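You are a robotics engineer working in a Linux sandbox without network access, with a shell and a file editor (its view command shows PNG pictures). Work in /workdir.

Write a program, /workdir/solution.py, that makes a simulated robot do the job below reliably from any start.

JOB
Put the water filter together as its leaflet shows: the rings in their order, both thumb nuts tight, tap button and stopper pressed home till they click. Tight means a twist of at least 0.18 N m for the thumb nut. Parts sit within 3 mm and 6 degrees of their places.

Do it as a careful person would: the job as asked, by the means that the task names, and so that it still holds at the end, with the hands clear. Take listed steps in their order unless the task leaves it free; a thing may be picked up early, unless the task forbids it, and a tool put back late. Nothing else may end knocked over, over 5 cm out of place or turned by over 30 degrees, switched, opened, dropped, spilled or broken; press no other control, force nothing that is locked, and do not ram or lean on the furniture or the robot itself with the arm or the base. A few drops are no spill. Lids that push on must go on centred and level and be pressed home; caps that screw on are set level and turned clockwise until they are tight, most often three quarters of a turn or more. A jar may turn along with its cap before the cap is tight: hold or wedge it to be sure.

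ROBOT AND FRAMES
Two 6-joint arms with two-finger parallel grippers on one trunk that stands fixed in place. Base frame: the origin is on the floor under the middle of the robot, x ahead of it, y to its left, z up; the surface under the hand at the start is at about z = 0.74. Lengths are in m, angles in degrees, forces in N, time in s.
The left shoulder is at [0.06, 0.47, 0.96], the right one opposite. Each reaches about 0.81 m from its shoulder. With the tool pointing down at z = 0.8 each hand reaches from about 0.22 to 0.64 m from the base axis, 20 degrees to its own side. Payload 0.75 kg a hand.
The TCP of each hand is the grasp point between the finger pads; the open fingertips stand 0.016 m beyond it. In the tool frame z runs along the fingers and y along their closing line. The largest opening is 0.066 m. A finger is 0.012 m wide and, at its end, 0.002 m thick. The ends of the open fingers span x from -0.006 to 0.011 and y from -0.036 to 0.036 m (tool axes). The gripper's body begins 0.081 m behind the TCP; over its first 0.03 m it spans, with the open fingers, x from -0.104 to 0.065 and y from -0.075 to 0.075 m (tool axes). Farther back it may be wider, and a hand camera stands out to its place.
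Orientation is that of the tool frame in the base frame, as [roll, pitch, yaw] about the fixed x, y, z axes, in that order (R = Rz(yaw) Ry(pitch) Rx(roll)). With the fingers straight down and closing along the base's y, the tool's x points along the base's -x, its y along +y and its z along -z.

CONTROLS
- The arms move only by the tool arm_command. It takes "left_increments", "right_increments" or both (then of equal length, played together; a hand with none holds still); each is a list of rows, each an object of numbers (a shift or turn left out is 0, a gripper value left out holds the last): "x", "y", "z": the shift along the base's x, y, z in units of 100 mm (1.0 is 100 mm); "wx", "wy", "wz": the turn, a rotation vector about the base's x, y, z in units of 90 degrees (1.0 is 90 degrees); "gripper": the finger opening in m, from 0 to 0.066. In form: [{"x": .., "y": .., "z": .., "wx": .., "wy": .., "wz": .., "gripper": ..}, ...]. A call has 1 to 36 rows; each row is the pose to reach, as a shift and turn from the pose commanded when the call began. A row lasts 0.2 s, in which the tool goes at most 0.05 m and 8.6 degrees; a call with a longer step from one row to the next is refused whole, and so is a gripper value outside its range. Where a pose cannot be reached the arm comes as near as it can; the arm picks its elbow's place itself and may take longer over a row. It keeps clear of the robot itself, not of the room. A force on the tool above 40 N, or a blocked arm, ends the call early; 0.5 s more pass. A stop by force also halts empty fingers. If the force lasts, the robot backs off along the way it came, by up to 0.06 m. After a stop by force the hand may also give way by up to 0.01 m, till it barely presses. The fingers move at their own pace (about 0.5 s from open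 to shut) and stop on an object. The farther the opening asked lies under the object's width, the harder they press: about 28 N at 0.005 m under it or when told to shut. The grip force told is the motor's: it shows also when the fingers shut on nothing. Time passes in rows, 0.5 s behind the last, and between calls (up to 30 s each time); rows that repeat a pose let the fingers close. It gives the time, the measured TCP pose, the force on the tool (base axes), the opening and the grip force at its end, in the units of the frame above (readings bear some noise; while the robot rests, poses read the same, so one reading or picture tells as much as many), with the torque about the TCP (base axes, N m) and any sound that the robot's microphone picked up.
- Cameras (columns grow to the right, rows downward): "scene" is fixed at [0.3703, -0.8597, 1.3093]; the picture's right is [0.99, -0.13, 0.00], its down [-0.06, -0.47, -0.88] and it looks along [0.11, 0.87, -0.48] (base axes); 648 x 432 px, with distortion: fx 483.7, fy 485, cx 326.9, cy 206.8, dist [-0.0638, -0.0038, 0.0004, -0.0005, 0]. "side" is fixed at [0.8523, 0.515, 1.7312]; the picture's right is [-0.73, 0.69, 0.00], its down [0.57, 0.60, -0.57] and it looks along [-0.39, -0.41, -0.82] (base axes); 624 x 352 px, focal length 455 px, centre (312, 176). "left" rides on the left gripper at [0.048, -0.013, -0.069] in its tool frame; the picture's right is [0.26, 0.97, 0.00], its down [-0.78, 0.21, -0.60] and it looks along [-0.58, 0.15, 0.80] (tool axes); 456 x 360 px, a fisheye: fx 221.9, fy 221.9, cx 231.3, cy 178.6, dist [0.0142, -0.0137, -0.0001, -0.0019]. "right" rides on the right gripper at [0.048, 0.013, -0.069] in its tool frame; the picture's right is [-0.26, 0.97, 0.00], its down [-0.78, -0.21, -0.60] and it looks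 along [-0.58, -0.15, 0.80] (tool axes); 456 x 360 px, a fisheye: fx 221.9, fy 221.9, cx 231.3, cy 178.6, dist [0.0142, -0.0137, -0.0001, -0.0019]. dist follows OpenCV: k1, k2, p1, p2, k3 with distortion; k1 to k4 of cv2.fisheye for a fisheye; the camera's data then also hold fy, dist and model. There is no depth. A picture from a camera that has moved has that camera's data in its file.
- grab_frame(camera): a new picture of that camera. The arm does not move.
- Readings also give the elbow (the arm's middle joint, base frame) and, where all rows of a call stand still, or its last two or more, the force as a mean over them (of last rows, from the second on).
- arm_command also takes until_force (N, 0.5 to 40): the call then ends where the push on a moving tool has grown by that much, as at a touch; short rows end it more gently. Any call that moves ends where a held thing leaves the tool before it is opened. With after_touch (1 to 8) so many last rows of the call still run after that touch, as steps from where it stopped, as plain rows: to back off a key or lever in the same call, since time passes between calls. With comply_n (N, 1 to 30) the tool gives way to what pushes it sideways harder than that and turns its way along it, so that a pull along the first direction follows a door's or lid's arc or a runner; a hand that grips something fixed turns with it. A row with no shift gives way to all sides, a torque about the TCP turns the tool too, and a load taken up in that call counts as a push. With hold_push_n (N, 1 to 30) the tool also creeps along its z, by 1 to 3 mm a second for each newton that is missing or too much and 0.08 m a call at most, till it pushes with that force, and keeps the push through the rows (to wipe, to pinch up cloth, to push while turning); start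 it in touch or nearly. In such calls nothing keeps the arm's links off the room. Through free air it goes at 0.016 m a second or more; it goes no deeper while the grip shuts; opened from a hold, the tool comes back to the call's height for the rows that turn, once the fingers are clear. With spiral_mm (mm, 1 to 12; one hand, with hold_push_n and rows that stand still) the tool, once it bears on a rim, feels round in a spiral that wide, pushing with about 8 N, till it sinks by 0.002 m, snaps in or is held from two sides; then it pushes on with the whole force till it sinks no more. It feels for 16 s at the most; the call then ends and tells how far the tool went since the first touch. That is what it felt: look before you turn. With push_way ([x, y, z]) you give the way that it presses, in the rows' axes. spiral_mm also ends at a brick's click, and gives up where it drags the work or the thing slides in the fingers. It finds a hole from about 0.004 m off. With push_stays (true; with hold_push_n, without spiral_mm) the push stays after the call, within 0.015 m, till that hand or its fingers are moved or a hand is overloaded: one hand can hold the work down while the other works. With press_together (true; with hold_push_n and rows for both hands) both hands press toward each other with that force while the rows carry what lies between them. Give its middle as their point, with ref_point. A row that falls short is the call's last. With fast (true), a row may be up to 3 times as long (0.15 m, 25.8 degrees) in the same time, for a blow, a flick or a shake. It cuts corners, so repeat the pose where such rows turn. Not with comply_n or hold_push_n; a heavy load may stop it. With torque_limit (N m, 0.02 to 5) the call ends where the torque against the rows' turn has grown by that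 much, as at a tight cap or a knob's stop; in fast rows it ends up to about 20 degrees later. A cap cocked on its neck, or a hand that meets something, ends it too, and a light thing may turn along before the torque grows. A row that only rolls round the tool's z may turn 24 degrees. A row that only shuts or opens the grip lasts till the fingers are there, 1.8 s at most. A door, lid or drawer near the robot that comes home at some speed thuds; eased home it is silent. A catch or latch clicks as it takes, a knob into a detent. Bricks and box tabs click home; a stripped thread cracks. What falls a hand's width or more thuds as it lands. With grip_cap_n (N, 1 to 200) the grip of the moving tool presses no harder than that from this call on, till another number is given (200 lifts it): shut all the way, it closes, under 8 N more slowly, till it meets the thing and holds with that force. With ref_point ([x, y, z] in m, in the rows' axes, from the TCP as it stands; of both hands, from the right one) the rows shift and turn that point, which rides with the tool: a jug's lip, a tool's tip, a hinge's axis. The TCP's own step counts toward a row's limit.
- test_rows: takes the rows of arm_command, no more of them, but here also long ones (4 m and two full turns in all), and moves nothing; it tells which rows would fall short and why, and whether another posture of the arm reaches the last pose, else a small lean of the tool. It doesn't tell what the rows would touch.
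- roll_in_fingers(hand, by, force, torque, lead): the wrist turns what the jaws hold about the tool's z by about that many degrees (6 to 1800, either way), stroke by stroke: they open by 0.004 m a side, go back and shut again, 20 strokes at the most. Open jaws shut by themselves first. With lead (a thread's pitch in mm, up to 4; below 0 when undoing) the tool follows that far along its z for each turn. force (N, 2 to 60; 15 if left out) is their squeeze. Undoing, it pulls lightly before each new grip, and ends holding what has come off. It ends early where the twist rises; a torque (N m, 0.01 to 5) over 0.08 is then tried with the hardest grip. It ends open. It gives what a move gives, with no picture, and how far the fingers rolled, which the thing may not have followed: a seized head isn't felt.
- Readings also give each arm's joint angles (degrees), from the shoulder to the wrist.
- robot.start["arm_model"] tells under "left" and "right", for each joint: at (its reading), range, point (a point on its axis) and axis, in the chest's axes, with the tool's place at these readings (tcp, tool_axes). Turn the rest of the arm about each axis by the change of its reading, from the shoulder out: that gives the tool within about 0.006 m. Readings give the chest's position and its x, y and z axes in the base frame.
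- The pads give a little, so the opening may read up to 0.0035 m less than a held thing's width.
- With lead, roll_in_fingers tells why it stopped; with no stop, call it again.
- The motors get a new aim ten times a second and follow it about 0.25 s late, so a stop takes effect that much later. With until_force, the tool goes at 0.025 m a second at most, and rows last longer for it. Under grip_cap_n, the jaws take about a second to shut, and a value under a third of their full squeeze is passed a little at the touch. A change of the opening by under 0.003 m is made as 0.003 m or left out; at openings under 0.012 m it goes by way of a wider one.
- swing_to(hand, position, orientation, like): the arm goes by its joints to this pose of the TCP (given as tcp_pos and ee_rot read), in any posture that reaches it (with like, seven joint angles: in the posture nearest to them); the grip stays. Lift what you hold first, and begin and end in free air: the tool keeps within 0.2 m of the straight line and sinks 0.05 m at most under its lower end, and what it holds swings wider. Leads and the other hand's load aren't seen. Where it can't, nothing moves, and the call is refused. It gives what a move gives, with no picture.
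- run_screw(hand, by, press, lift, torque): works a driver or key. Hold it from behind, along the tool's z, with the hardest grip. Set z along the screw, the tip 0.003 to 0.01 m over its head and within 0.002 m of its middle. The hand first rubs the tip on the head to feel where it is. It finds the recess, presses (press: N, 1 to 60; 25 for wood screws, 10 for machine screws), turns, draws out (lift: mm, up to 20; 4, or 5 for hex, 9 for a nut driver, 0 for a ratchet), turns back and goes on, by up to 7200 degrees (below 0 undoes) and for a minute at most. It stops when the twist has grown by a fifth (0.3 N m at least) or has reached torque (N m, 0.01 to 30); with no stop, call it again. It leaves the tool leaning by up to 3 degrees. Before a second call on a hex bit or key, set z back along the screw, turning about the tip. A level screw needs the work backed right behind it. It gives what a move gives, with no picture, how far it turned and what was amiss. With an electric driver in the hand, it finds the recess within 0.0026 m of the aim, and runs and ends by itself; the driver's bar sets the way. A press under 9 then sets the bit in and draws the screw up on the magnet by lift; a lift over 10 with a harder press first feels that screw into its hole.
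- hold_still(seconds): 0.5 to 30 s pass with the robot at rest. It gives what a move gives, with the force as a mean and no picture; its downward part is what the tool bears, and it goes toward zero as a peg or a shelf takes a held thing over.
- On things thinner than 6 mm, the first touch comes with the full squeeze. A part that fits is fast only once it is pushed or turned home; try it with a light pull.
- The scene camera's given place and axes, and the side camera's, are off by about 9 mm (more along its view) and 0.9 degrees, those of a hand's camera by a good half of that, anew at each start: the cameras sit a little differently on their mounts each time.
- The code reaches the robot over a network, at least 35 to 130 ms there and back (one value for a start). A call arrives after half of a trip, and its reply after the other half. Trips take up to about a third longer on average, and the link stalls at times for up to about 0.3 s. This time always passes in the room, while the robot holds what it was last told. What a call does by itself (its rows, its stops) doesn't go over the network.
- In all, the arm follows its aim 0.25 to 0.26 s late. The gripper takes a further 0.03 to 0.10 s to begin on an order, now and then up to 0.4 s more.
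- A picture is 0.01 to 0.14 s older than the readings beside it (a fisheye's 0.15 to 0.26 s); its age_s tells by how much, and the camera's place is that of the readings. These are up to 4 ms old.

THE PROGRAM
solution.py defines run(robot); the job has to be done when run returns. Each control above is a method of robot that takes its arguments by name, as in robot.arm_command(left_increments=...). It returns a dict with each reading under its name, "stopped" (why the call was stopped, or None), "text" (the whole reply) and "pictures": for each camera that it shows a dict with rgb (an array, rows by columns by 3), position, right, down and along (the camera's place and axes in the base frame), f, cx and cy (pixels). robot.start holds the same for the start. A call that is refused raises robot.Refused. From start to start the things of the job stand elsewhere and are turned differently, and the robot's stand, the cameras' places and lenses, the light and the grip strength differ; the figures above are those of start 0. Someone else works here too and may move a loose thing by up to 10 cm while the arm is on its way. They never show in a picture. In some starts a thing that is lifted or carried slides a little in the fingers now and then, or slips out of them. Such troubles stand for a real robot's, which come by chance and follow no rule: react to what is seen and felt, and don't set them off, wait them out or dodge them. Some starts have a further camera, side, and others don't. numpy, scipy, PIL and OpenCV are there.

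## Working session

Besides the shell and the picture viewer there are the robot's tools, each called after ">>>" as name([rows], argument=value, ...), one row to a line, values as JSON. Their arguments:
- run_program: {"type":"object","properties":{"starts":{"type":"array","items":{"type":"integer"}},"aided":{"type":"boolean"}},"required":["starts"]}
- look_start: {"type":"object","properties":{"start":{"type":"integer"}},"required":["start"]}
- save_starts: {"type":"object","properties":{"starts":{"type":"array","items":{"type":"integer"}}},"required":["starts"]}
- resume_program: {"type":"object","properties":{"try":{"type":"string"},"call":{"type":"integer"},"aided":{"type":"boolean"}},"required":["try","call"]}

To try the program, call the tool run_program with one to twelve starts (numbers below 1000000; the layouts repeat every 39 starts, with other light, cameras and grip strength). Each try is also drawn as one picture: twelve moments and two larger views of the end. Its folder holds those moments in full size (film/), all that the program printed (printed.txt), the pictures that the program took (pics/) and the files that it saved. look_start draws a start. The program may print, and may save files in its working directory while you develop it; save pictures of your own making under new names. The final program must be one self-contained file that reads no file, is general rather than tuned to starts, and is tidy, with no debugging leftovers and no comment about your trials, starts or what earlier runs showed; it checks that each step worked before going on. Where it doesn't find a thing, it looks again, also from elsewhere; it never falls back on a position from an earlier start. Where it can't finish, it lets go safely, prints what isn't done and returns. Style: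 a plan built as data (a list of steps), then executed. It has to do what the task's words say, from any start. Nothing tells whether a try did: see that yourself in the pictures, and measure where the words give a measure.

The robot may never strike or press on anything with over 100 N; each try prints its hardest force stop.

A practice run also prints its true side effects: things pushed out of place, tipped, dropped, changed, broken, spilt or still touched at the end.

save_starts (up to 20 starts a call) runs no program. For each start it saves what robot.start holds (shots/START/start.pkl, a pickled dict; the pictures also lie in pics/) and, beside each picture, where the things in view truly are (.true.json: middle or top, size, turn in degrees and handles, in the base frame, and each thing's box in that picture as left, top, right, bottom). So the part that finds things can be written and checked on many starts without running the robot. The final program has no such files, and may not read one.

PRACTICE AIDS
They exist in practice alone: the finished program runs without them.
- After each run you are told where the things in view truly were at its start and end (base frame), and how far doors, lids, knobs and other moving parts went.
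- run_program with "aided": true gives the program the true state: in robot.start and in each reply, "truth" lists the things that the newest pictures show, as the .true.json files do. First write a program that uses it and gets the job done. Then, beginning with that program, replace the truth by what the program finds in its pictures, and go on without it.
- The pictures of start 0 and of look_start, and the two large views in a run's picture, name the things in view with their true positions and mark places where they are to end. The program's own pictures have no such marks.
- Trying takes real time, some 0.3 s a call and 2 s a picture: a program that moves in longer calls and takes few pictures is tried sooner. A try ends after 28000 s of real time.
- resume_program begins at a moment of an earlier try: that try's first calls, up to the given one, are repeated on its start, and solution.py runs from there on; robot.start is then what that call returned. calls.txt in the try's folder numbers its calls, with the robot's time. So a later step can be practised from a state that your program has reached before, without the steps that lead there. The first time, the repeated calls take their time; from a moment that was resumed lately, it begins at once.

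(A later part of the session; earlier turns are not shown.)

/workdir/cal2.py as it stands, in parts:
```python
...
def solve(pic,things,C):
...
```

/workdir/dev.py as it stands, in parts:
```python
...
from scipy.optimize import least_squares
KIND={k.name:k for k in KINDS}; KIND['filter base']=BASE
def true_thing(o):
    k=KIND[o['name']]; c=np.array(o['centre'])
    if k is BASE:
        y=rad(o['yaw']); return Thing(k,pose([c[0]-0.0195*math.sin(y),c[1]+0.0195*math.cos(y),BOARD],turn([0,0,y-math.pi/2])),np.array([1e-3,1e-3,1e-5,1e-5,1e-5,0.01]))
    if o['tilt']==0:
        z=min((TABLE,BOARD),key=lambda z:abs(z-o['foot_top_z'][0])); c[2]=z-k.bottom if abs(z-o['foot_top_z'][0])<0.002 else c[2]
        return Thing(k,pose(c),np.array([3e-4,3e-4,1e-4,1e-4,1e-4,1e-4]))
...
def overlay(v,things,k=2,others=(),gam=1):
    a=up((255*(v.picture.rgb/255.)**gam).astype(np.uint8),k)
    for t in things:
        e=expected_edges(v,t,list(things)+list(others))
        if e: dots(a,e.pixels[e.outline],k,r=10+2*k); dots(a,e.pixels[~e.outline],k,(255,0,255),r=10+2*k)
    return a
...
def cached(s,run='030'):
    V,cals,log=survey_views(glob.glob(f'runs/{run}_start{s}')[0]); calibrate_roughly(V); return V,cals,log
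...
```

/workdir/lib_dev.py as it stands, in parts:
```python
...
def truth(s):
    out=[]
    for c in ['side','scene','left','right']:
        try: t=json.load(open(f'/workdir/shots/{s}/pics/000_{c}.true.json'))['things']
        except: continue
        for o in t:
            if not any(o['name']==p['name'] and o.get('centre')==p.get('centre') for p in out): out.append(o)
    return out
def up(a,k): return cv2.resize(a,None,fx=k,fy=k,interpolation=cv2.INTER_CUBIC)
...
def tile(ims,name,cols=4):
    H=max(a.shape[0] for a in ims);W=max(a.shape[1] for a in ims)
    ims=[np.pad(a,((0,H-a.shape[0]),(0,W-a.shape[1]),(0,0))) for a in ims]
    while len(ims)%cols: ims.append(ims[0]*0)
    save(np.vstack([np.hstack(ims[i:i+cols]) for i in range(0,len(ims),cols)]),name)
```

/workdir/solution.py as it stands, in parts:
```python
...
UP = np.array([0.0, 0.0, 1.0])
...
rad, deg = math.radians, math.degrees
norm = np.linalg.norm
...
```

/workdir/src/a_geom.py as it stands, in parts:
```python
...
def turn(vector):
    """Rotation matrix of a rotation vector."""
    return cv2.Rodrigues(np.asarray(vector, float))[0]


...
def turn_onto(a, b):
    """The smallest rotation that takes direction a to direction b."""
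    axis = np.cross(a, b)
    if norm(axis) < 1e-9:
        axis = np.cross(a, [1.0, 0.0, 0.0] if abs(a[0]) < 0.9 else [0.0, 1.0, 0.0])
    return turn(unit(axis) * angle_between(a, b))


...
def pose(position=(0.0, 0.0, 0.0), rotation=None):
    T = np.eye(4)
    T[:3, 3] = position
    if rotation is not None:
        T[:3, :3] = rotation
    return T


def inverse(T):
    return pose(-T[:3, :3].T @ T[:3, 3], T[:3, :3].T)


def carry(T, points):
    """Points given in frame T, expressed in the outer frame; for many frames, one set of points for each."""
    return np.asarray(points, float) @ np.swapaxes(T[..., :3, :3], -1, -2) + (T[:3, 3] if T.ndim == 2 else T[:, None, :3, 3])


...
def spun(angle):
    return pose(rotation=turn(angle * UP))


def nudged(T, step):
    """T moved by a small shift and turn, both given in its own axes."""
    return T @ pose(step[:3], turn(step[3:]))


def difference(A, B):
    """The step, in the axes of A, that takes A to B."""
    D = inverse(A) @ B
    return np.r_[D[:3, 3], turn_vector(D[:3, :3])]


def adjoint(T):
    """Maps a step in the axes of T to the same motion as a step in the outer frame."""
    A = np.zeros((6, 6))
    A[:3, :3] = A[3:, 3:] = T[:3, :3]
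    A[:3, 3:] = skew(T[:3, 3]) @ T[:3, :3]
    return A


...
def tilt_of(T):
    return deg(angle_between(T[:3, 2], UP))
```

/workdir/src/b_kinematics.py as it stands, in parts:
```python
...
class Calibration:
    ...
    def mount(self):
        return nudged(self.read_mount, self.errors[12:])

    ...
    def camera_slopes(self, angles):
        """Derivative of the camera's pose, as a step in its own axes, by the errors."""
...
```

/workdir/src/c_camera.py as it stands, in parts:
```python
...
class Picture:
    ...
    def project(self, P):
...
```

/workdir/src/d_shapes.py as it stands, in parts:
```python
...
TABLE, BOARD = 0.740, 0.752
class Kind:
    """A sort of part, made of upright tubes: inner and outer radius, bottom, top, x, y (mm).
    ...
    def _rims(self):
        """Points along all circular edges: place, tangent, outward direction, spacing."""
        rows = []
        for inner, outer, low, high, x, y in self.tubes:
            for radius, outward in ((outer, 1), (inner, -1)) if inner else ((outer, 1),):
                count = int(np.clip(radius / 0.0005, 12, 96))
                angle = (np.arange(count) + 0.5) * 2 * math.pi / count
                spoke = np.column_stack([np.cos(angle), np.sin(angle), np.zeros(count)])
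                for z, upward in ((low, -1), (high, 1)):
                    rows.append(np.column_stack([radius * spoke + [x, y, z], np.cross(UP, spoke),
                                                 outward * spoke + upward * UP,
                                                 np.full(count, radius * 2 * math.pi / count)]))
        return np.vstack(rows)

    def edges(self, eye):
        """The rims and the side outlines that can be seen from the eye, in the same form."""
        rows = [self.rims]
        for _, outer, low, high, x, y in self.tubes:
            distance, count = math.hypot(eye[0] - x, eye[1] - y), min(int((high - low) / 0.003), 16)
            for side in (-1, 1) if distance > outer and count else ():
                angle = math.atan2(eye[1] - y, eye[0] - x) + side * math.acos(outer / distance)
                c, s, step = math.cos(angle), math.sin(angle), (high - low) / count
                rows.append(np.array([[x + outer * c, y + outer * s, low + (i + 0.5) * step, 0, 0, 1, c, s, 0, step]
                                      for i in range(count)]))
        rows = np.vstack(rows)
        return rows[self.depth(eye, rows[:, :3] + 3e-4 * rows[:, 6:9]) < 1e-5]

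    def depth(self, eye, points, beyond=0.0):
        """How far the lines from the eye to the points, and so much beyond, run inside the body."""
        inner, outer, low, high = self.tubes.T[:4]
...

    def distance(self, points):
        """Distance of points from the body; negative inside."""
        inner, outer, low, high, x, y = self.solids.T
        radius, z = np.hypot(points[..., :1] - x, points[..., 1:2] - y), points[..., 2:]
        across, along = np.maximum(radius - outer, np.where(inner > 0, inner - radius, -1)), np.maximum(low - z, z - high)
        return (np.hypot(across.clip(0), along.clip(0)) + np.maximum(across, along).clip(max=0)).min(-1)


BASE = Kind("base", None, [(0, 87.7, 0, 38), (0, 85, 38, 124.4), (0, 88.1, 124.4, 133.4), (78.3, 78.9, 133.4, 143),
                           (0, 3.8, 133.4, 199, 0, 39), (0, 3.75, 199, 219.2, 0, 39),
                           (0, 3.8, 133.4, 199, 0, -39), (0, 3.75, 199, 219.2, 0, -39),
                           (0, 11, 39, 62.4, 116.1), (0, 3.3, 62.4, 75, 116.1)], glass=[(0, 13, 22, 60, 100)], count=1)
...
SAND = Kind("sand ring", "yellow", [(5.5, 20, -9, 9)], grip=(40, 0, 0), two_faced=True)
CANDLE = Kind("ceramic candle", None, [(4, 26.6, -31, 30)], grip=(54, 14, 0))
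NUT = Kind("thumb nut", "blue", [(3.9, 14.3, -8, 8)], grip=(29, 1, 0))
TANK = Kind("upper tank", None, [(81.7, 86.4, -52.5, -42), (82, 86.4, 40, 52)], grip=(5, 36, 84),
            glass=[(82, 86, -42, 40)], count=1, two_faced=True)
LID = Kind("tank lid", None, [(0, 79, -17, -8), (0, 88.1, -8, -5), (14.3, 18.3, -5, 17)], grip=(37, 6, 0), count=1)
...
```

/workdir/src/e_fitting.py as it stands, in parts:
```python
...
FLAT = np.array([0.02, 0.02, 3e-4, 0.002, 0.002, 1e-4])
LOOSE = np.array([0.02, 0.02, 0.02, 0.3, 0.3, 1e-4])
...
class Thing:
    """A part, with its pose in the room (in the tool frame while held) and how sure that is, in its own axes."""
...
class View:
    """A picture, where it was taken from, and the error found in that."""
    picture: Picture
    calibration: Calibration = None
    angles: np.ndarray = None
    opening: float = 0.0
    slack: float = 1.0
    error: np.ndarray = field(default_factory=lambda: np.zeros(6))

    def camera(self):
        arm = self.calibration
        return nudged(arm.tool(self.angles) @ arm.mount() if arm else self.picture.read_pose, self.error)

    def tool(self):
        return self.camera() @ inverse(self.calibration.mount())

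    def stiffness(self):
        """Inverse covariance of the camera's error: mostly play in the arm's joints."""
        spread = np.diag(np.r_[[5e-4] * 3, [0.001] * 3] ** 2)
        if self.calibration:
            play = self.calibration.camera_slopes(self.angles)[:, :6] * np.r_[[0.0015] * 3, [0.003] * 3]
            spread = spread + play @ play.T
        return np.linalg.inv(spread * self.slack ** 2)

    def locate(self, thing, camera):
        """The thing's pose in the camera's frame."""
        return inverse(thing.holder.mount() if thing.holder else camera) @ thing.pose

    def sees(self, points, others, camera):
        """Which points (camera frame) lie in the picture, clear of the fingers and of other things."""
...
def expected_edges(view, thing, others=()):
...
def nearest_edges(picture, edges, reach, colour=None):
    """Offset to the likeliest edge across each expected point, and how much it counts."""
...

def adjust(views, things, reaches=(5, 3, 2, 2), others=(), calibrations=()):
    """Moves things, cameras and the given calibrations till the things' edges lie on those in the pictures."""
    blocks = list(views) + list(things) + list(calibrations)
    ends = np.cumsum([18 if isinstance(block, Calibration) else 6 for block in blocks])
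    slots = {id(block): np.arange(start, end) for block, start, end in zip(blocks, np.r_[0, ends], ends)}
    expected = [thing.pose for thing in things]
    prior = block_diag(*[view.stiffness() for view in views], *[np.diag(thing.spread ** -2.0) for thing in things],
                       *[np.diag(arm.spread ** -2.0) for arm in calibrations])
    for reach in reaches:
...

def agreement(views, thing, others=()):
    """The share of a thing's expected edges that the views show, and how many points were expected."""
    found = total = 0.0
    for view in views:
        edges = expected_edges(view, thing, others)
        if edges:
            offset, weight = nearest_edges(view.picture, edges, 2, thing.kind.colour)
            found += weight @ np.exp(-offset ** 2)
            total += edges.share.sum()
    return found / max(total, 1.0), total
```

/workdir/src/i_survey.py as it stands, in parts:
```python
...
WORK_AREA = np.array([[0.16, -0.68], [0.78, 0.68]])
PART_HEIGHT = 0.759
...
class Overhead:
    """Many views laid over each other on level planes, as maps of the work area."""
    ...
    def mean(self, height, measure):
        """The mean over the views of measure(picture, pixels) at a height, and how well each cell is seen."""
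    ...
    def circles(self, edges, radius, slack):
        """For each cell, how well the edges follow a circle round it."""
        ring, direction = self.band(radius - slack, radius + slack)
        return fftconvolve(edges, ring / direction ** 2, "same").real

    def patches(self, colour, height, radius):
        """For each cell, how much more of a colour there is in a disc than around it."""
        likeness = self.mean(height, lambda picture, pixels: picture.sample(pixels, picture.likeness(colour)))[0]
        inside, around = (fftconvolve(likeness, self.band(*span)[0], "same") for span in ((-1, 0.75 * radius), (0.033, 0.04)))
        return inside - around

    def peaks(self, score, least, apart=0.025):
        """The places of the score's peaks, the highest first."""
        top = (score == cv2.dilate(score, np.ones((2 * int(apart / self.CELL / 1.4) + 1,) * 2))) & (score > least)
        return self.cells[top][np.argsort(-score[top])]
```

View /workdir/v/a.png

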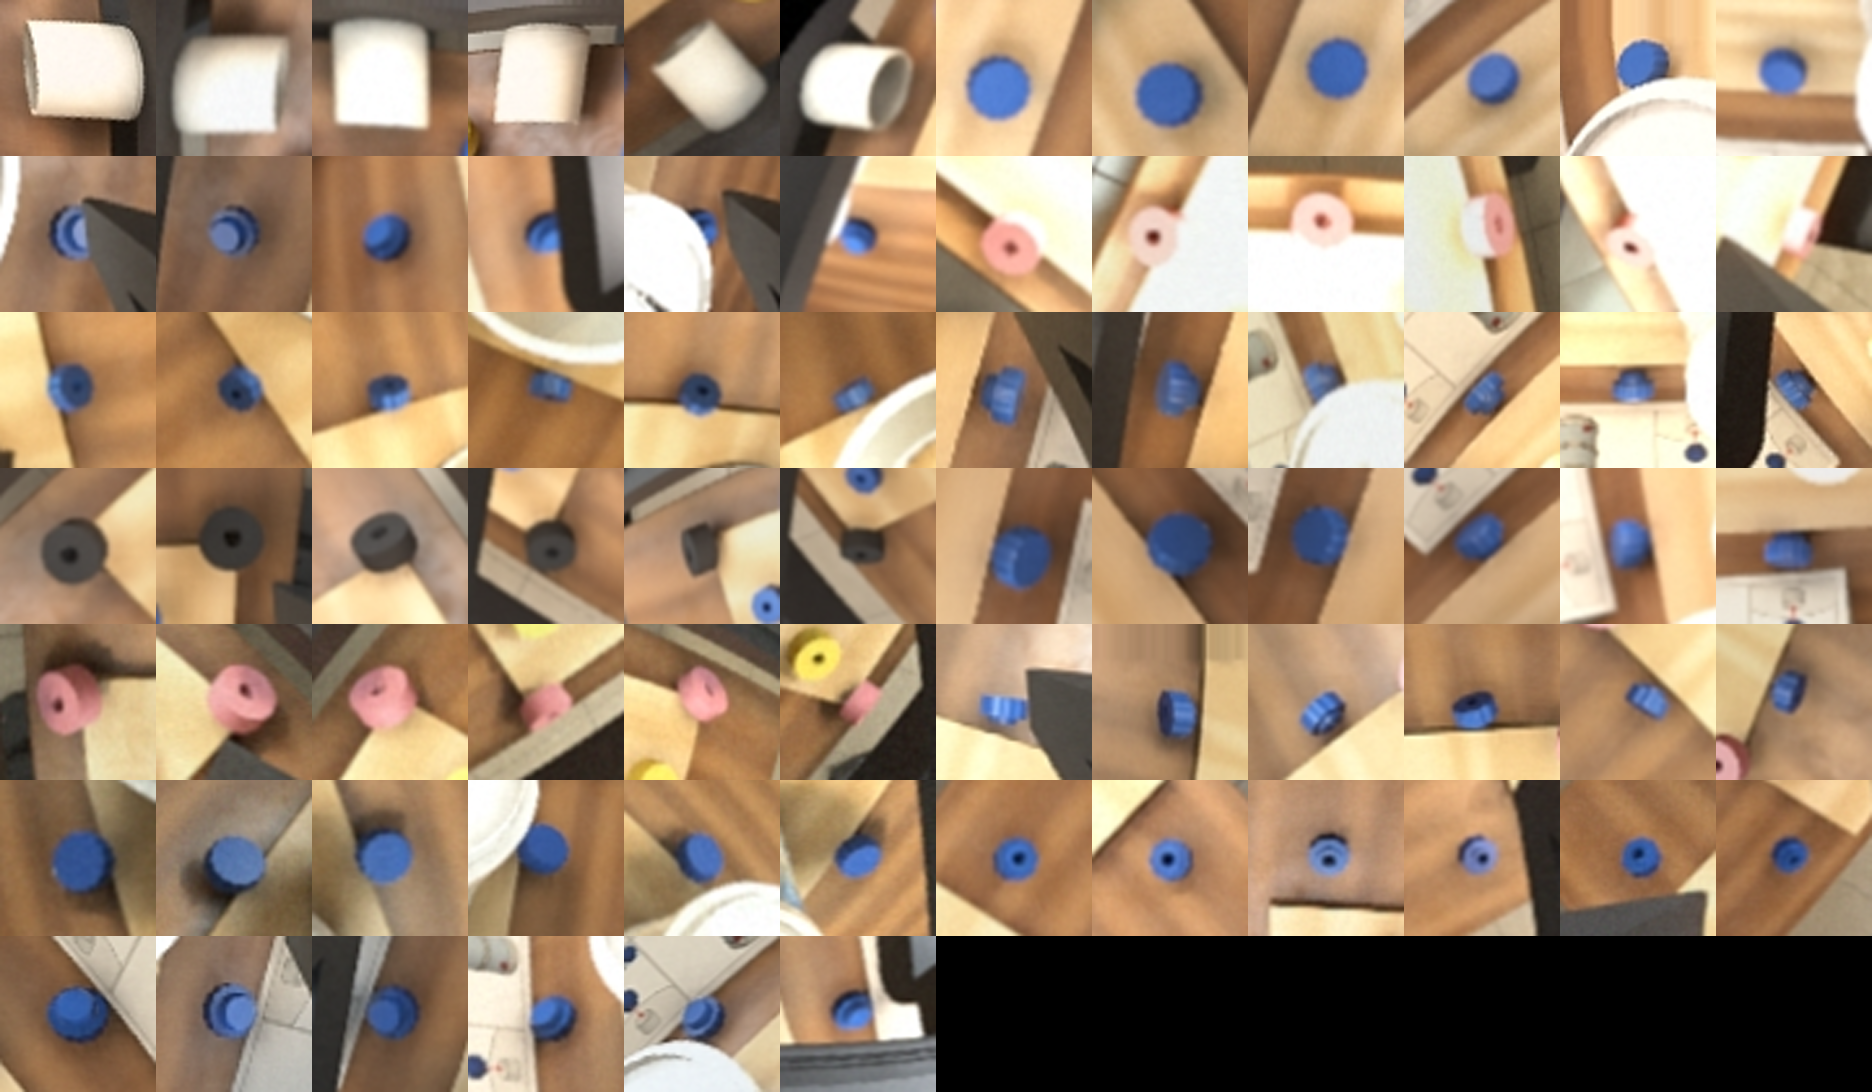

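```bash
cd /workdir && python - <<'E'
s=open('src/d_shapes.py').read()
s=s.replace('''        return np.vstack(rows)

    def edges''','''        rows = np.vstack(rows)
        beside = 2e-4 * rows[:, 6:9] * [1, 1, -1]
        return rows[np.minimum(self.distance(rows[:, :3] + beside, self.tubes), self.distance(rows[:, :3] - beside, self.tubes)) > 0]

    def edges''')
s=s.replace('''    def distance(self, points):
        """Distance of points from the body; negative inside."""
        inner, outer, low, high, x, y = self.solids.T''','''    def distance(self, points, tubes=None):
        """Distance of points from the body; negative inside."""
        inner, outer, low, high, x, y = (self.solids if tubes is None else tubes).T''')
s=s.replace('CANDLE = Kind("ceramic candle", None, [(4, 26.6, -31, 30)]','CANDLE = Kind("ceramic candle", None, [(22, 26.6, -31, 30), (4, 22, 25, 30)]')
s=s.replace('[(3.9, 14.3, -8, 8)]','[(3.9, 9, -8, -4), (3.9, 14.3, -4, 8)]')
open('src/d_shapes.py','w').write(s)

s=open('src/e_fitting.py').read()
a=s.index('def adjust('); b=s.index('def agreement(')
s=s[:a]+'''def adjust(views, things, reaches=(5, 3, 2, 2), others=(), cameras=False, calibrations=()):
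    """Moves things, and if asked the cameras and calibrations, till the things' edges lie on those in the pictures."""
    free_views = list(views) if cameras else []
    blocks = [*things, *free_views, *calibrations]
    ends = np.cumsum([18 if isinstance(block, Calibration) else 6 for block in blocks])
    slots = {id(block): np.arange(start, end) for block, start, end in zip(blocks, np.r_[0, ends], ends)}
    expected = [thing.pose for thing in things]
    prior = block_diag(*[np.diag(thing.spread ** -2.0) for thing in things], *[view.stiffness() for view in free_views],
                       *[np.diag(arm.spread ** -2.0) for arm in calibrations])
    for reach in reaches:
        pull = prior @ np.concatenate([difference(thing.pose, start) for thing, start in zip(things, expected)]
                                      + [-view.error for view in free_views]
                                      + [arm.expected - arm.errors for arm in calibrations])
        terms = []
        for view in views:
            camera = view.camera()
            moves, index = (np.eye(6), slots[id(view)]) if cameras else (np.zeros((6, 0)), np.arange(0))
            if view.calibration in calibrations:
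                moves = np.hstack([moves, view.calibration.camera_slopes(view.angles)])
                index = np.r_[index, slots[id(view.calibration)]]
            for thing in things:
                edges = expected_edges(view, thing, [*things, *others])
                if edges:
                    seen_from = 0 * moves if thing.holder else -adjoint(inverse(view.locate(thing, camera))) @ moves
                    terms.append((np.r_[slots[id(thing)], index], edges.slopes @ np.hstack([np.eye(6), seen_from]),
                                  edges.outline, *nearest_edges(view.picture, edges, reach, thing.kind.colour)))
        step = np.zeros(ends[-1])
        for scale in (reach, reach / 2, max(reach / 4, 0.6)):
            H, b = prior.copy(), pull.copy()
            for index, J, outline, offset, weight in terms:
                weight = weight / (1 + ((offset - J @ step[index]) / scale) ** 2)
                # An outline may look a little too wide or narrow all round, through blur and glare.
                widen = weight * outline
                weighted = J.T * weight - np.outer(J.T @ widen, widen) / (widen.sum() + 0.25 ** -2)
                H[np.ix_(index, index)] += weighted @ J
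                b[index] += weighted @ offset
            step = np.linalg.solve(H, b)
        for thing in things:
            thing.pose = nudged(thing.pose, step[slots[id(thing)]])
        for view in free_views:
            view.error = view.error + step[slots[id(view)]]
        for arm in calibrations:
            arm.errors = arm.errors + step[slots[id(arm)]]


'''+s[b:]
s=s.replace('''    def camera(self):
        arm = self.calibration
        return nudged(arm.tool(self.angles) @ arm.mount() if arm else self.picture.read_pose, self.error)
''','''    known: tuple = (None, None)

    def camera(self):
        state = self.error.tobytes() + self.calibration.errors.tobytes()
        if self.known[0] != state:
            self.known = state, nudged(self.calibration.tool(self.angles) @ self.calibration.mount(), self.error)
        return self.known[1]
''').replace('''np.zeros(6))

    known''','''np.zeros(6))
    known''')
open('src/e_fitting.py','w').write(s)
E
cat >> src/i_survey.py <<'E'


def lying(kind, place, axis, ground):
    """The pose of a part at a place, with its axis along a direction and its lowest point on the ground."""
    rotation = turn_onto(UP, axis)
    return pose([*place[:2], ground - (kind.rims[:, :3] @ rotation[2]).min()], rotation)


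def slanted(tilt, heading):
    return turn(heading * UP) @ turn([0, rad(tilt), 0]) @ UP


def best_views(views, point, others, count):
    """The views that show a point from nearest by."""
    rated = []
    for view in views:
        local = carry(inverse(view.camera()), point + 0.012 * np.array([[1, 0, 0], [-1, 0, 0], [0, 1, 0], [0, -1, 0]]))
        rated.append(view.sees(local, others, view.camera()).mean() ** 2 / norm(local[0]))
    return [views[index] for index in np.argsort(rated)[::-1][:count] if rated[index] > 0]


def recognise(views, kinds, place, others):
    """Tries each kind at a place, flat and then lying in other ways. Gives the best fit of each, with its agreement."""
    views = best_views(views, np.r_[place[:2], PART_HEIGHT], others, 6)
    others = [other for other in others if norm(other.place[:2] - place[:2]) < other.kind.extent + 0.12]

    def fitted(thing, reaches):
        adjust(views, [thing], reaches, others)
        return agreement(views, thing, others)[0], thing

    def best(trials):
        rough = sorted((fitted(thing, (4, 3)) for thing in trials), key=lambda fit: -fit[0])
        return max((fitted(thing, (3, 2, 2)) for _, thing in rough[:3]), key=lambda fit: fit[0])

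    fits = [best([Thing(kind, lying(kind, place, UP, ground), LOOSE) for ground in (BOARD, TABLE)]) for kind in kinds]
    if not any(score > 0.75 and tilt_of(thing.pose) < 3 for score, thing in fits):
        for index, kind in enumerate(kinds):
            axes = [slanted(tilt, heading) for tilt in (30, 60, 90, 120, 150)[:3 if kind.two_faced else 5]
                    for heading in np.radians(np.arange(0, 360, 60 if tilt % 120 == 30 else 40))] + [-UP] * (not kind.two_faced)
            fits[index] = best([fits[index][1]] + [Thing(kind, lying(kind, place, axis, TABLE + 0.003), LOOSE) for axis in axes])
    return fits


def find_base(views, overhead, others=()):
    place = overhead.peaks(overhead.circles(overhead.edges(BOARD + 0.135), 0.087, 0.003), 0)[0]
    base = Thing(BASE, pose([*place, BOARD]), FLAT + [0, 0, 0, 0, 0, 0.1])
    views = best_views(views, base.place + BASE.top * UP, others, 8)
    trials = [Thing(BASE, base.pose @ spun(heading), base.spread) for heading in np.radians(np.arange(0, 360, 4))]
    trials.sort(key=lambda trial: -agreement(views, trial, others)[0])
    for trial in trials[:4]:
        adjust(views, [trial], (3, 2, 2), others)
    print([(round(agreement(views,t)[0],3),round(deg(math.atan2(t.pose[1,0],t.pose[0,0])))) for t in trials[:4]])
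    return max(trials[:4], key=lambda trial: agreement(views, trial, others)[0])
E
cat > t3.py <<'E'
from dev import *
for s in sys.argv[1:]:
    V,cals,log=cached(s); t0=time.time(); O=Overhead(V); T=truth(int(s)%39)
    base=find_base(V,O); big=[base]
    for k,z,r,sl in ((TANK,0.856,0.084,0.004),(LID,0.763,0.088,0.003)):
        p=[p for p in O.peaks(O.circles(O.edges(z),r,sl),0) if all(norm(p-b.place[:2])>0.12 for b in big)][0]
        t=Thing(k,lying(k,p,UP,BOARD-0.002),LOOSE); adjust(V,[t],(8,5,3,2),big); big.append(t)
    t1=time.time(); O=Overhead(V,big); small=[]
    for col in ('blue','red','yellow','black'):
        m=O.patches(col,PART_HEIGHT,0.018); P=O.peaks(m,0.08); idx=np.rint((P-WORK_AREA[0])/0.002).astype(int)
        tr=np.array([o['centre'][:2] for o in T if KIND.get(o['name'],BASE).colour==col])
        print('  ',col,len(tr),' '.join(f'{m[tuple(i)]:.2f}'+(f'*{norm(tr-p,axis=1).min()*1e3:.0f}' if norm(tr-p,axis=1).min()<0.025 else str(p)) for p,i in zip(P[:8],idx)))
    m=O.patches('white',0.779,0.026); P=[p for p in O.peaks(m,0.08) if all(norm(p-b.place[:2])>0.1 for b in big)]; idx=np.rint((P-WORK_AREA[0])/0.002).astype(int)
    tr=np.array([o['centre'][:2] for o in T if o['name']=='ceramic candle'])
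    print('   white',' '.join(f'{m[tuple(i)]:.2f}'+(f'*{norm(tr-p,axis=1).min()*1e3:.0f}' if norm(tr-p,axis=1).min()<0.025 else str(p)) for p,i in zip(P[:5],idx)))
    b=[true_thing(o) for o in T if o['name']=='filter base'][0]
    print(s,'base',difference(b.pose,base.pose)*np.r_[[1e3]*3,[57.3]*3],[((t.place-[o['centre'] for o in T if o['name']==t.kind.name][0])*1e3,round(tilt_of(t.pose),1)) for t in big[1:]],f'{t1-t0:.1f} {time.time()-t1:.1f}')
E
export OMP_NUM_THREADS=1; (python t3.py 24 20 32 17 28 13 > /tmp/o1 2>&1 &  python t3.py 6 35 10 22 26 11 > /tmp/o2 2>&1; wait); cat /tmp/o1 /tmp/o2
```

```text
[(np.float64(0.416), 180), (np.float64(0.408), 0), (np.float64(0.407), 1), (np.float64(0.404), -2)]
   blue 5 0.95*4 0.95*4 0.94*2 0.86*2 0.74*3 0.56[ 0.75 -0.67] 0.55[ 0.68 -0.67] 0.15[ 0.61 -0.66]
   red 2 0.75*8 0.60[ 0.65 -0.06] 0.59*5 0.19[0.65 0.13] 0.17[0.65 0.23] 0.14[ 0.68 -0.12] 0.14[ 0.71 -0.56] 0.14[0.65 0.02]
   yellow 2 0.75*7 0.57*4
   black 2 0.93*3 0.86*3 0.57[ 0.76 -0.25] 0.51[ 0.75 -0.64] 0.43[ 0.17 -0.59] 0.41[0.17 0.59] 0.40[ 0.17 -0.43] 0.40[ 0.17 -0.2 ]
   white 0.51*12 0.44[ 0.52 -0.16] 0.42[ 0.76 -0.5 ] 0.42[ 0.18 -0.66] 0.41[0.55 0.12]
24 base [ 1.16 -0.03 -0.55 -0.01  0.24 -0.2 ] [(array([-3.28,  0.61,  0.27]), 0.3), (array([-1.43, -0.  , -2.27]), 0.4)] 5.3 2.6
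[(np.float64(0.343), -3), (np.float64(0.341), -1), (np.float64(0.335), 176), (np.float64(0.342), 3)]
   blue 5 0.95*3 0.95*3 0.94*2 0.93*3 0.86*7 0.60[ 0.76 -0.67] 0.56[ 0.63 -0.67] 0.49[ 0.69 -0.67]
   red 2 0.51[0.49 0.08] 0.21*10 0.16*13 0.13[0.17 0.34] 0.13[ 0.29 -0.39] 0.11[0.4  0.26] 0.11[0.17 0.48] 0.11[ 0.17 -0.28]
   yellow 2 0.27[0.27 0.49] 0.19[0.27 0.28] 0.17[0.32 0.48] 0.17[0.39 0.3 ] 0.14*20 0.13[0.35 0.42] 0.13[0.27 0.4 ] 0.11[0.27 0.33]
   black 2 0.63*3 0.51[ 0.17 -0.58] 0.50[0.17 0.58] 0.47[0.71 0.21] 0.45[ 0.75 -0.64] 0.44*8 0.37[ 0.71 -0.32] 0.32[0.7  0.27]
   white 0.67*9 0.50[ 0.76 -0.57] 0.50[ 0.18 -0.66] 0.49*14 0.44[ 0.76 -0.64]
20 base [  3.75   4.12  -0.44   0.17   0.01 176.04] [(array([ 0.14, -7.95,  1.34]), 0.5), (array([ 0.48, -1.56, -3.57]), 0.1)] 4.9 2.4
[(np.float64(0.449), -3), (np.float64(0.462), 176), (np.float64(0.459), 177), (np.float64(0.452), -4)]
   blue 5 0.96*8 0.95*5 0.88*13 0.88*16 0.82*5 0.51[ 0.77 -0.57] 0.50[ 0.77 -0.67] 0.45[ 0.64 -0.67]
   red 2 0.66[0.55 0.19] 0.50*2 0.29*13 0.14[0.17 0.31] 0.13[0.17 0.35] 0.13[0.17 0.37] 0.12[0.17 0.47] 0.12[0.17 0.45]
   yellow 2 0.18*15 0.13[ 0.45 -0.02] 0.09[ 0.52 -0.1 ] 0.08[ 0.53 -0.32]
   black 2 0.96*12 0.94*7 0.72[ 0.17 -0.59] 0.59[ 0.49 -0.6 ] 0.51[ 0.17 -0.45] 0.48[ 0.17 -0.32] 0.47[ 0.17 -0.27] 0.47[0.17 0.32]
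   white 0.58[ 0.42 -0.66] 0.58*16 0.54[ 0.76 -0.36] 0.51[0.32 0.04] 0.49[0.32 0.27]
32 base [-7.2  -3.19  0.37  0.03  0.11  0.32] [(array([3.93, 4.25, 4.73]), 0.7), (array([10.52,  2.87,  2.34]), 1.5)] 5.2 2.7
[(np.float64(0.254), 178), (np.float64(0.248), -180), (np.float64(0.247), -3), (np.float64(0.244), -177)]
   blue 5 0.95*4 0.95*1 0.92*0 0.91*3 0.88*15 0.59[ 0.66 -0.67] 0.57[ 0.73 -0.67] 0.16[ 0.77 -0.19]
   red 2 0.85*8 0.56[0.36 0.12] 0.34[ 0.47 -0.2 ] 0.24[ 0.17 -0.26] 0.23[ 0.17 -0.32] 0.21[ 0.17 -0.38] 0.18*7 0.17[0.18 0.26]
   yellow 2 0.10*18 0.10[0.52 0.32] 0.09[0.27 0.44] 0.08[0.47 0.19] 0.08[0.45 0.08]
   black 2 0.83*4 0.69*11 0.62[ 0.75 -0.64] 0.62[ 0.69 -0.64] 0.58[0.17 0.59] 0.55[ 0.74 -0.3 ] 0.54[0.17 0.51] 0.54[0.69 0.33]
   white 0.53[ 0.56 -0.65] 0.53[ 0.76 -0.65] 0.51[ 0.18 -0.65] 0.43[ 0.67 -0.04] 0.40[0.17 0.31]
17 base [-2.95  6.42  0.29 -0.3   0.12 -2.42] [(array([15.12, -9.35,  1.95]), 0.9), (array([-1.09, -0.46, -4.45]), 0.1)] 5.0 2.5
[(np.float64(0.359), -7), (np.float64(0.344), 2), (np.float64(0.353), 173), (np.float64(0.35), 0)]
   blue 5 0.96*10 0.95*8 0.94*5 0.94*8 0.86*7 0.58[ 0.57 -0.67] 0.56[ 0.69 -0.67] 0.52[ 0.65 -0.67]
   red 2 0.97*5 0.92*7 0.69[0.44 0.35] 0.19[0.17 0.04] 0.14[ 0.42 -0.51] 0.14[ 0.23 -0.37] 0.13[ 0.25 -0.  ] 0.13[0.41 0.1 ]
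   yellow 2 0.96*8 0.92*9
   black 2 0.95*9 0.87*10 0.64[0.17 0.08] 0.62[0.17 0.02] 0.60[ 0.17 -0.09] 0.50[ 0.17 -0.34] 0.48[ 0.17 -0.15] 0.46[ 0.17 -0.22]
   white 0.66*8 0.59*15 0.50[ 0.18 -0.66] 0.49[ 0.76 -0.65] 0.44[ 0.67 -0.16]
28 base [  4.94   7.38  -1.69   0.16  -0.27 174.78] [(array([ 0.79, -8.43, -0.06]), 0.1), (array([-9.6 , -6.31, -4.13]), 0.4)] 4.9 2.3
[(np.float64(0.329), -5), (np.float64(0.34), -10), (np.float64(0.323), 176), (np.float64(0.335), -7)]
   blue 5 0.97*2 0.92*4 0.91*2 0.90*1 0.89*1 0.65[ 0.58 -0.67] 0.64[ 0.7  -0.67] 0.20[ 0.7  -0.09]
   red 2 0.94*2 0.94*3 0.64[ 0.57 -0.02] 0.28[0.26 0.23] 0.12[ 0.27 -0.05]
   yellow 2 0.92*3 0.89*5 0.18[0.4  0.22] 0.16[0.32 0.35] 0.15[0.32 0.4 ] 0.15[0.39 0.14] 0.10[0.26 0.06] 0.10[0.3 0.2]
   black 2 0.89*4 0.86*6 0.45[ 0.17 -0.28] 0.42[ 0.17 -0.58] 0.42[ 0.17 -0.46] 0.41[ 0.17 -0.35] 0.39[ 0.18 -0.07] 0.33[ 0.17 -0.23]
   white 0.75*8 0.60*9 0.53[ 0.18 -0.65] 0.45[ 0.76 -0.65] 0.41[ 0.52 -0.66]
13 base [  2.39   3.54  -1.77   0.05  -0.   173.29] [(array([ 0.9 , -1.66, -4.4 ]), 0.4), (array([-1.52, -1.32, -4.49]), 0.9)] 4.4 2.3
[(np.float64(0.508), -178), (np.float64(0.499), 1), (np.float64(0.507), -178), (np.float64(0.5), 1)]
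   blue 5 0.95*2 0.95*5 0.94*6 0.89*1 0.88*1 0.25[ 0.73 -0.27] 0.17[ 0.76 -0.3 ] 0.12[ 0.75 -0.55]
   red 2 0.96*1 0.87*8 0.66[0.49 0.05] 0.12[0.17 0.35] 0.12[ 0.28 -0.52] 0.12[ 0.7 -0.1] 0.11[ 0.27 -0.38] 0.11[0.34 0.18]
   yellow 2 0.81*5 0.78*7 0.11[0.29 0.3 ]
   black 2 0.90*2 0.83*1 0.62[ 0.17 -0.59] 0.46[ 0.17 -0.4 ] 0.46[0.17 0.34] 0.46[ 0.17 -0.29] 0.45[ 0.17 -0.22] 0.45[ 0.17 -0.33]
   white 0.62*11 0.54*10 0.50[ 0.3  -0.31] 0.48[ 0.18 -0.66] 0.45[ 0.76 -0.63]
6 base [-2.23 -0.4  -1.46 -0.07 -0.02 -0.04] [(array([0.31, 0.89, 2.09]), 0.5), (array([ 5.27,  0.83, -2.06]), 0.3)] 5.2 2.5
[(np.float64(0.446), -179), (np.float64(0.432), 0), (np.float64(0.446), -179), (np.float64(0.432), 1)]
   blue 5 0.96*8 0.94*8 0.93*6 0.90*4 0.86*5 0.46[ 0.73 -0.67] 0.44[ 0.58 -0.67] 0.41[ 0.58 -0.63]
   red 2 0.93*8 0.90*10 0.59[0.26 0.27] 0.31[0.26 0.42] 0.22[ 0.17 -0.3 ] 0.21[ 0.17 -0.27] 0.18[ 0.17 -0.37] 0.14[ 0.17 -0.53]
   yellow 2 0.88*5 0.14[0.25 0.31] 0.13[0.25 0.39] 0.12[0.29 0.14] 0.11[0.36 0.15] 0.11[0.24 0.11]
   black 2 0.94*5 0.58[ 0.17 -0.33] 0.56[ 0.17 -0.39] 0.56[ 0.17 -0.58] 0.55[ 0.17 -0.27] 0.54[ 0.17 -0.46] 0.51[ 0.17 -0.54] 0.47[ 0.42 -0.66]
   white 0.57*6 0.52[0.25 0.34] 0.51[ 0.75 -0.66] 0.51*7 0.50[ 0.18 -0.66]
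35 base [-4.36  3.55  0.6   0.13  0.19 -0.3 ] [(array([ 4.48, -3.63,  3.68]), 0.4), (array([ 2.84, -4.88,  0.69]), 0.7)] 5.0 2.6
[(np.float64(0.416), -177), (np.float64(0.413), 2), (np.float64(0.394), 6), (np.float64(0.417), -178)]
   blue 5 0.95*5 0.94*4 0.94*4 0.91*8 0.77*8 0.47[ 0.59 -0.67] 0.38[ 0.73 -0.67] 0.37[ 0.19 -0.59]
   red 2 0.95*4 0.82*7 0.61[0.25 0.26] 0.08[0.16 0.15]
   yellow 2 0.95*10 0.85*7
   black 2 0.96*3 0.89*3 0.63[ 0.17 -0.58] 0.60[ 0.17 -0.52] 0.56[0.17 0.08] 0.56[0.17 0.15] 0.52[0.65 0.29] 0.50[ 0.17 -0.19]
   white 0.54*8 0.53*6 0.50[ 0.18 -0.66] 0.49[ 0.54 -0.66] 0.46[ 0.76 -0.59]
10 base [ 3.74 -2.08 -1.39 -0.23  0.11 -0.16] [(array([-4.46,  3.62, -0.06]), 7.3), (array([ 1.89,  8.82, -0.87]), 0.1)] 5.3 2.7
[(np.float64(0.294), -87), (np.float64(0.282), -98), (np.float64(0.292), -87), (np.float64(0.285), 92)]
   blue 5 0.95*4 0.93*3 0.91*3 0.86*7 0.86*10 0.47[ 0.76 -0.62] 0.46[ 0.72 -0.62] 0.44[ 0.72 -0.67]
   red 2 0.90*9 0.55[0.47 0.33] 0.24*10 0.14[ 0.6  -0.19]
   yellow 2 0.74*6 0.37*8 0.16[0.52 0.08] 0.16[0.44 0.28] 0.15[0.57 0.1 ] 0.14[0.49 0.23] 0.14[0.49 0.28] 0.14[0.58 0.19]
   black 2 0.88*4 0.84*4 0.66[ 0.57 -0.64] 0.48[ 0.17 -0.59] 0.41[ 0.17 -0.44] 0.40[ 0.31 -0.56] 0.40[ 0.17 -0.49] 0.40[0.17 0.03]
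   white 0.51*3 0.48[ 0.76 -0.25] 0.48[ 0.76 -0.34] 0.46[ 0.76 -0.44] 0.42[ 0.67 -0.66]
22 base [ -3.38 -12.43  -1.09   0.16   0.06   2.05] [(array([-8.39,  0.05, -1.97]), 0.5), (array([-2.47,  3.61, -6.77]), 1.0)] 4.1 2.6
[(np.float64(0.492), -178), (np.float64(0.463), -177), (np.float64(0.481), 1), (np.float64(0.479), 1)]
   blue 5 0.95*1 0.93*0 0.92*4 0.91*2 0.72*1 0.23[ 0.19 -0.67] 0.20[ 0.74 -0.1 ] 0.12[ 0.56 -0.67]
   red 2 0.95*6 0.91*4 0.71[0.45 0.33] 0.12[0.39 0.15] 0.11[ 0.65 -0.15] 0.09[0.61 0.12] 0.09[0.3  0.41] 0.08[ 0.27 -0.49]
   yellow 2 0.97*3 0.96*6
   black 2 0.96*3 0.93*4 0.53[ 0.17 -0.59] 0.50[0.17 0.59] 0.45[ 0.17 -0.41] 0.45[0.17 0.32] 0.45[ 0.17 -0.36] 0.45[0.17 0.52]
   white 0.61*4 0.58*7 0.44[ 0.18 -0.66] 0.43[ 0.76 -0.45] 0.37[ 0.69 -0.05]
26 base [-0.03 -1.53 -2.39 -0.03 -0.1   0.53] [(array([ 1.32,  0.11, -2.97]), 7.9), (array([ 1.29,  0.66, -3.7 ]), 0.2)] 5.2 2.6
[(np.float64(0.407), 179), (np.float64(0.4), -1), (np.float64(0.401), -1), (np.float64(0.407), 179)]
   blue 5 0.94*7 0.93*8 0.92*11 0.81*6 0.75*6 0.51[ 0.67 -0.67] 0.51[ 0.67 -0.63] 0.45[ 0.76 -0.63]
   red 2 0.55*13 0.35[0.67 0.16] 0.18*11 0.10[ 0.48 -0.44] 0.09[0.48 0.46]
   yellow 2 0.85*10 0.44*13 0.18[0.34 0.43] 0.17[ 0.35 -0.24] 0.16[ 0.45 -0.24] 0.16[0.35 0.29] 0.14[ 0.5 -0.1] 0.13[ 0.55 -0.41]
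   black 2 0.53*9 0.39[0.17 0.38] 0.39[0.17 0.43] 0.37*6 0.37[ 0.17 -0.09] 0.35[0.17 0.58] 0.35[ 0.51 -0.66] 0.34[ 0.17 -0.35]
   white 0.50*3 0.44[ 0.53 -0.13] 0.43[ 0.32 -0.28] 0.42[ 0.34 -0.13] 0.40[ 0.76 -0.41]
11 base [ 5.3   6.04 -0.49  0.07  0.04 -0.09] [(array([-3.69, -4.77,  3.33]), 0.3), (array([-7.57, -3.12,  0.77]), 0.7)] 4.6 2.9
```

```bash
cd /workdir && cat > t4.py <<'E'
from dev import *
ims=[]
for s in ('28','20','17'):
    V,cals,log=cached(s); O=Overhead(V); base=find_base(V,O); T=truth(int(s)); b=[true_thing(o) for o in T if o['name']=='filter base'][0]
    if base.pose[0,0]*b.pose[0,0]<0: base.pose=base.pose@spun(math.pi)
    adjust(V,[base],(4,3,2,2),cameras=True,calibrations=list(cals.values()))
    for v in best_views(V,base.place+[-.116,0,0.06],[],3):
        u=v.picture.project(carry(inverse(v.camera()),carry(base.pose,[0.05,0,0.1]))); 
        for a in (up(v.picture.rgb,3),overlay(v,[base],3)): ims.append(cv2.getRectSubPix(a,(330,330),tuple(map(float,u*3))))
tile(ims,'a',6)
E
export OMP_NUM_THREADS=1; python t4.py
```

```text
[(np.float64(0.359), -7), (np.float64(0.344), 2), (np.float64(0.353), 173), (np.float64(0.35), 0)]
[(np.float64(0.343), -3), (np.float64(0.341), -1), (np.float64(0.335), 176), (np.float64(0.342), 3)]
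[(np.float64(0.254), 178), (np.float64(0.248), -180), (np.float64(0.247), -3), (np.float64(0.244), -177)]
```

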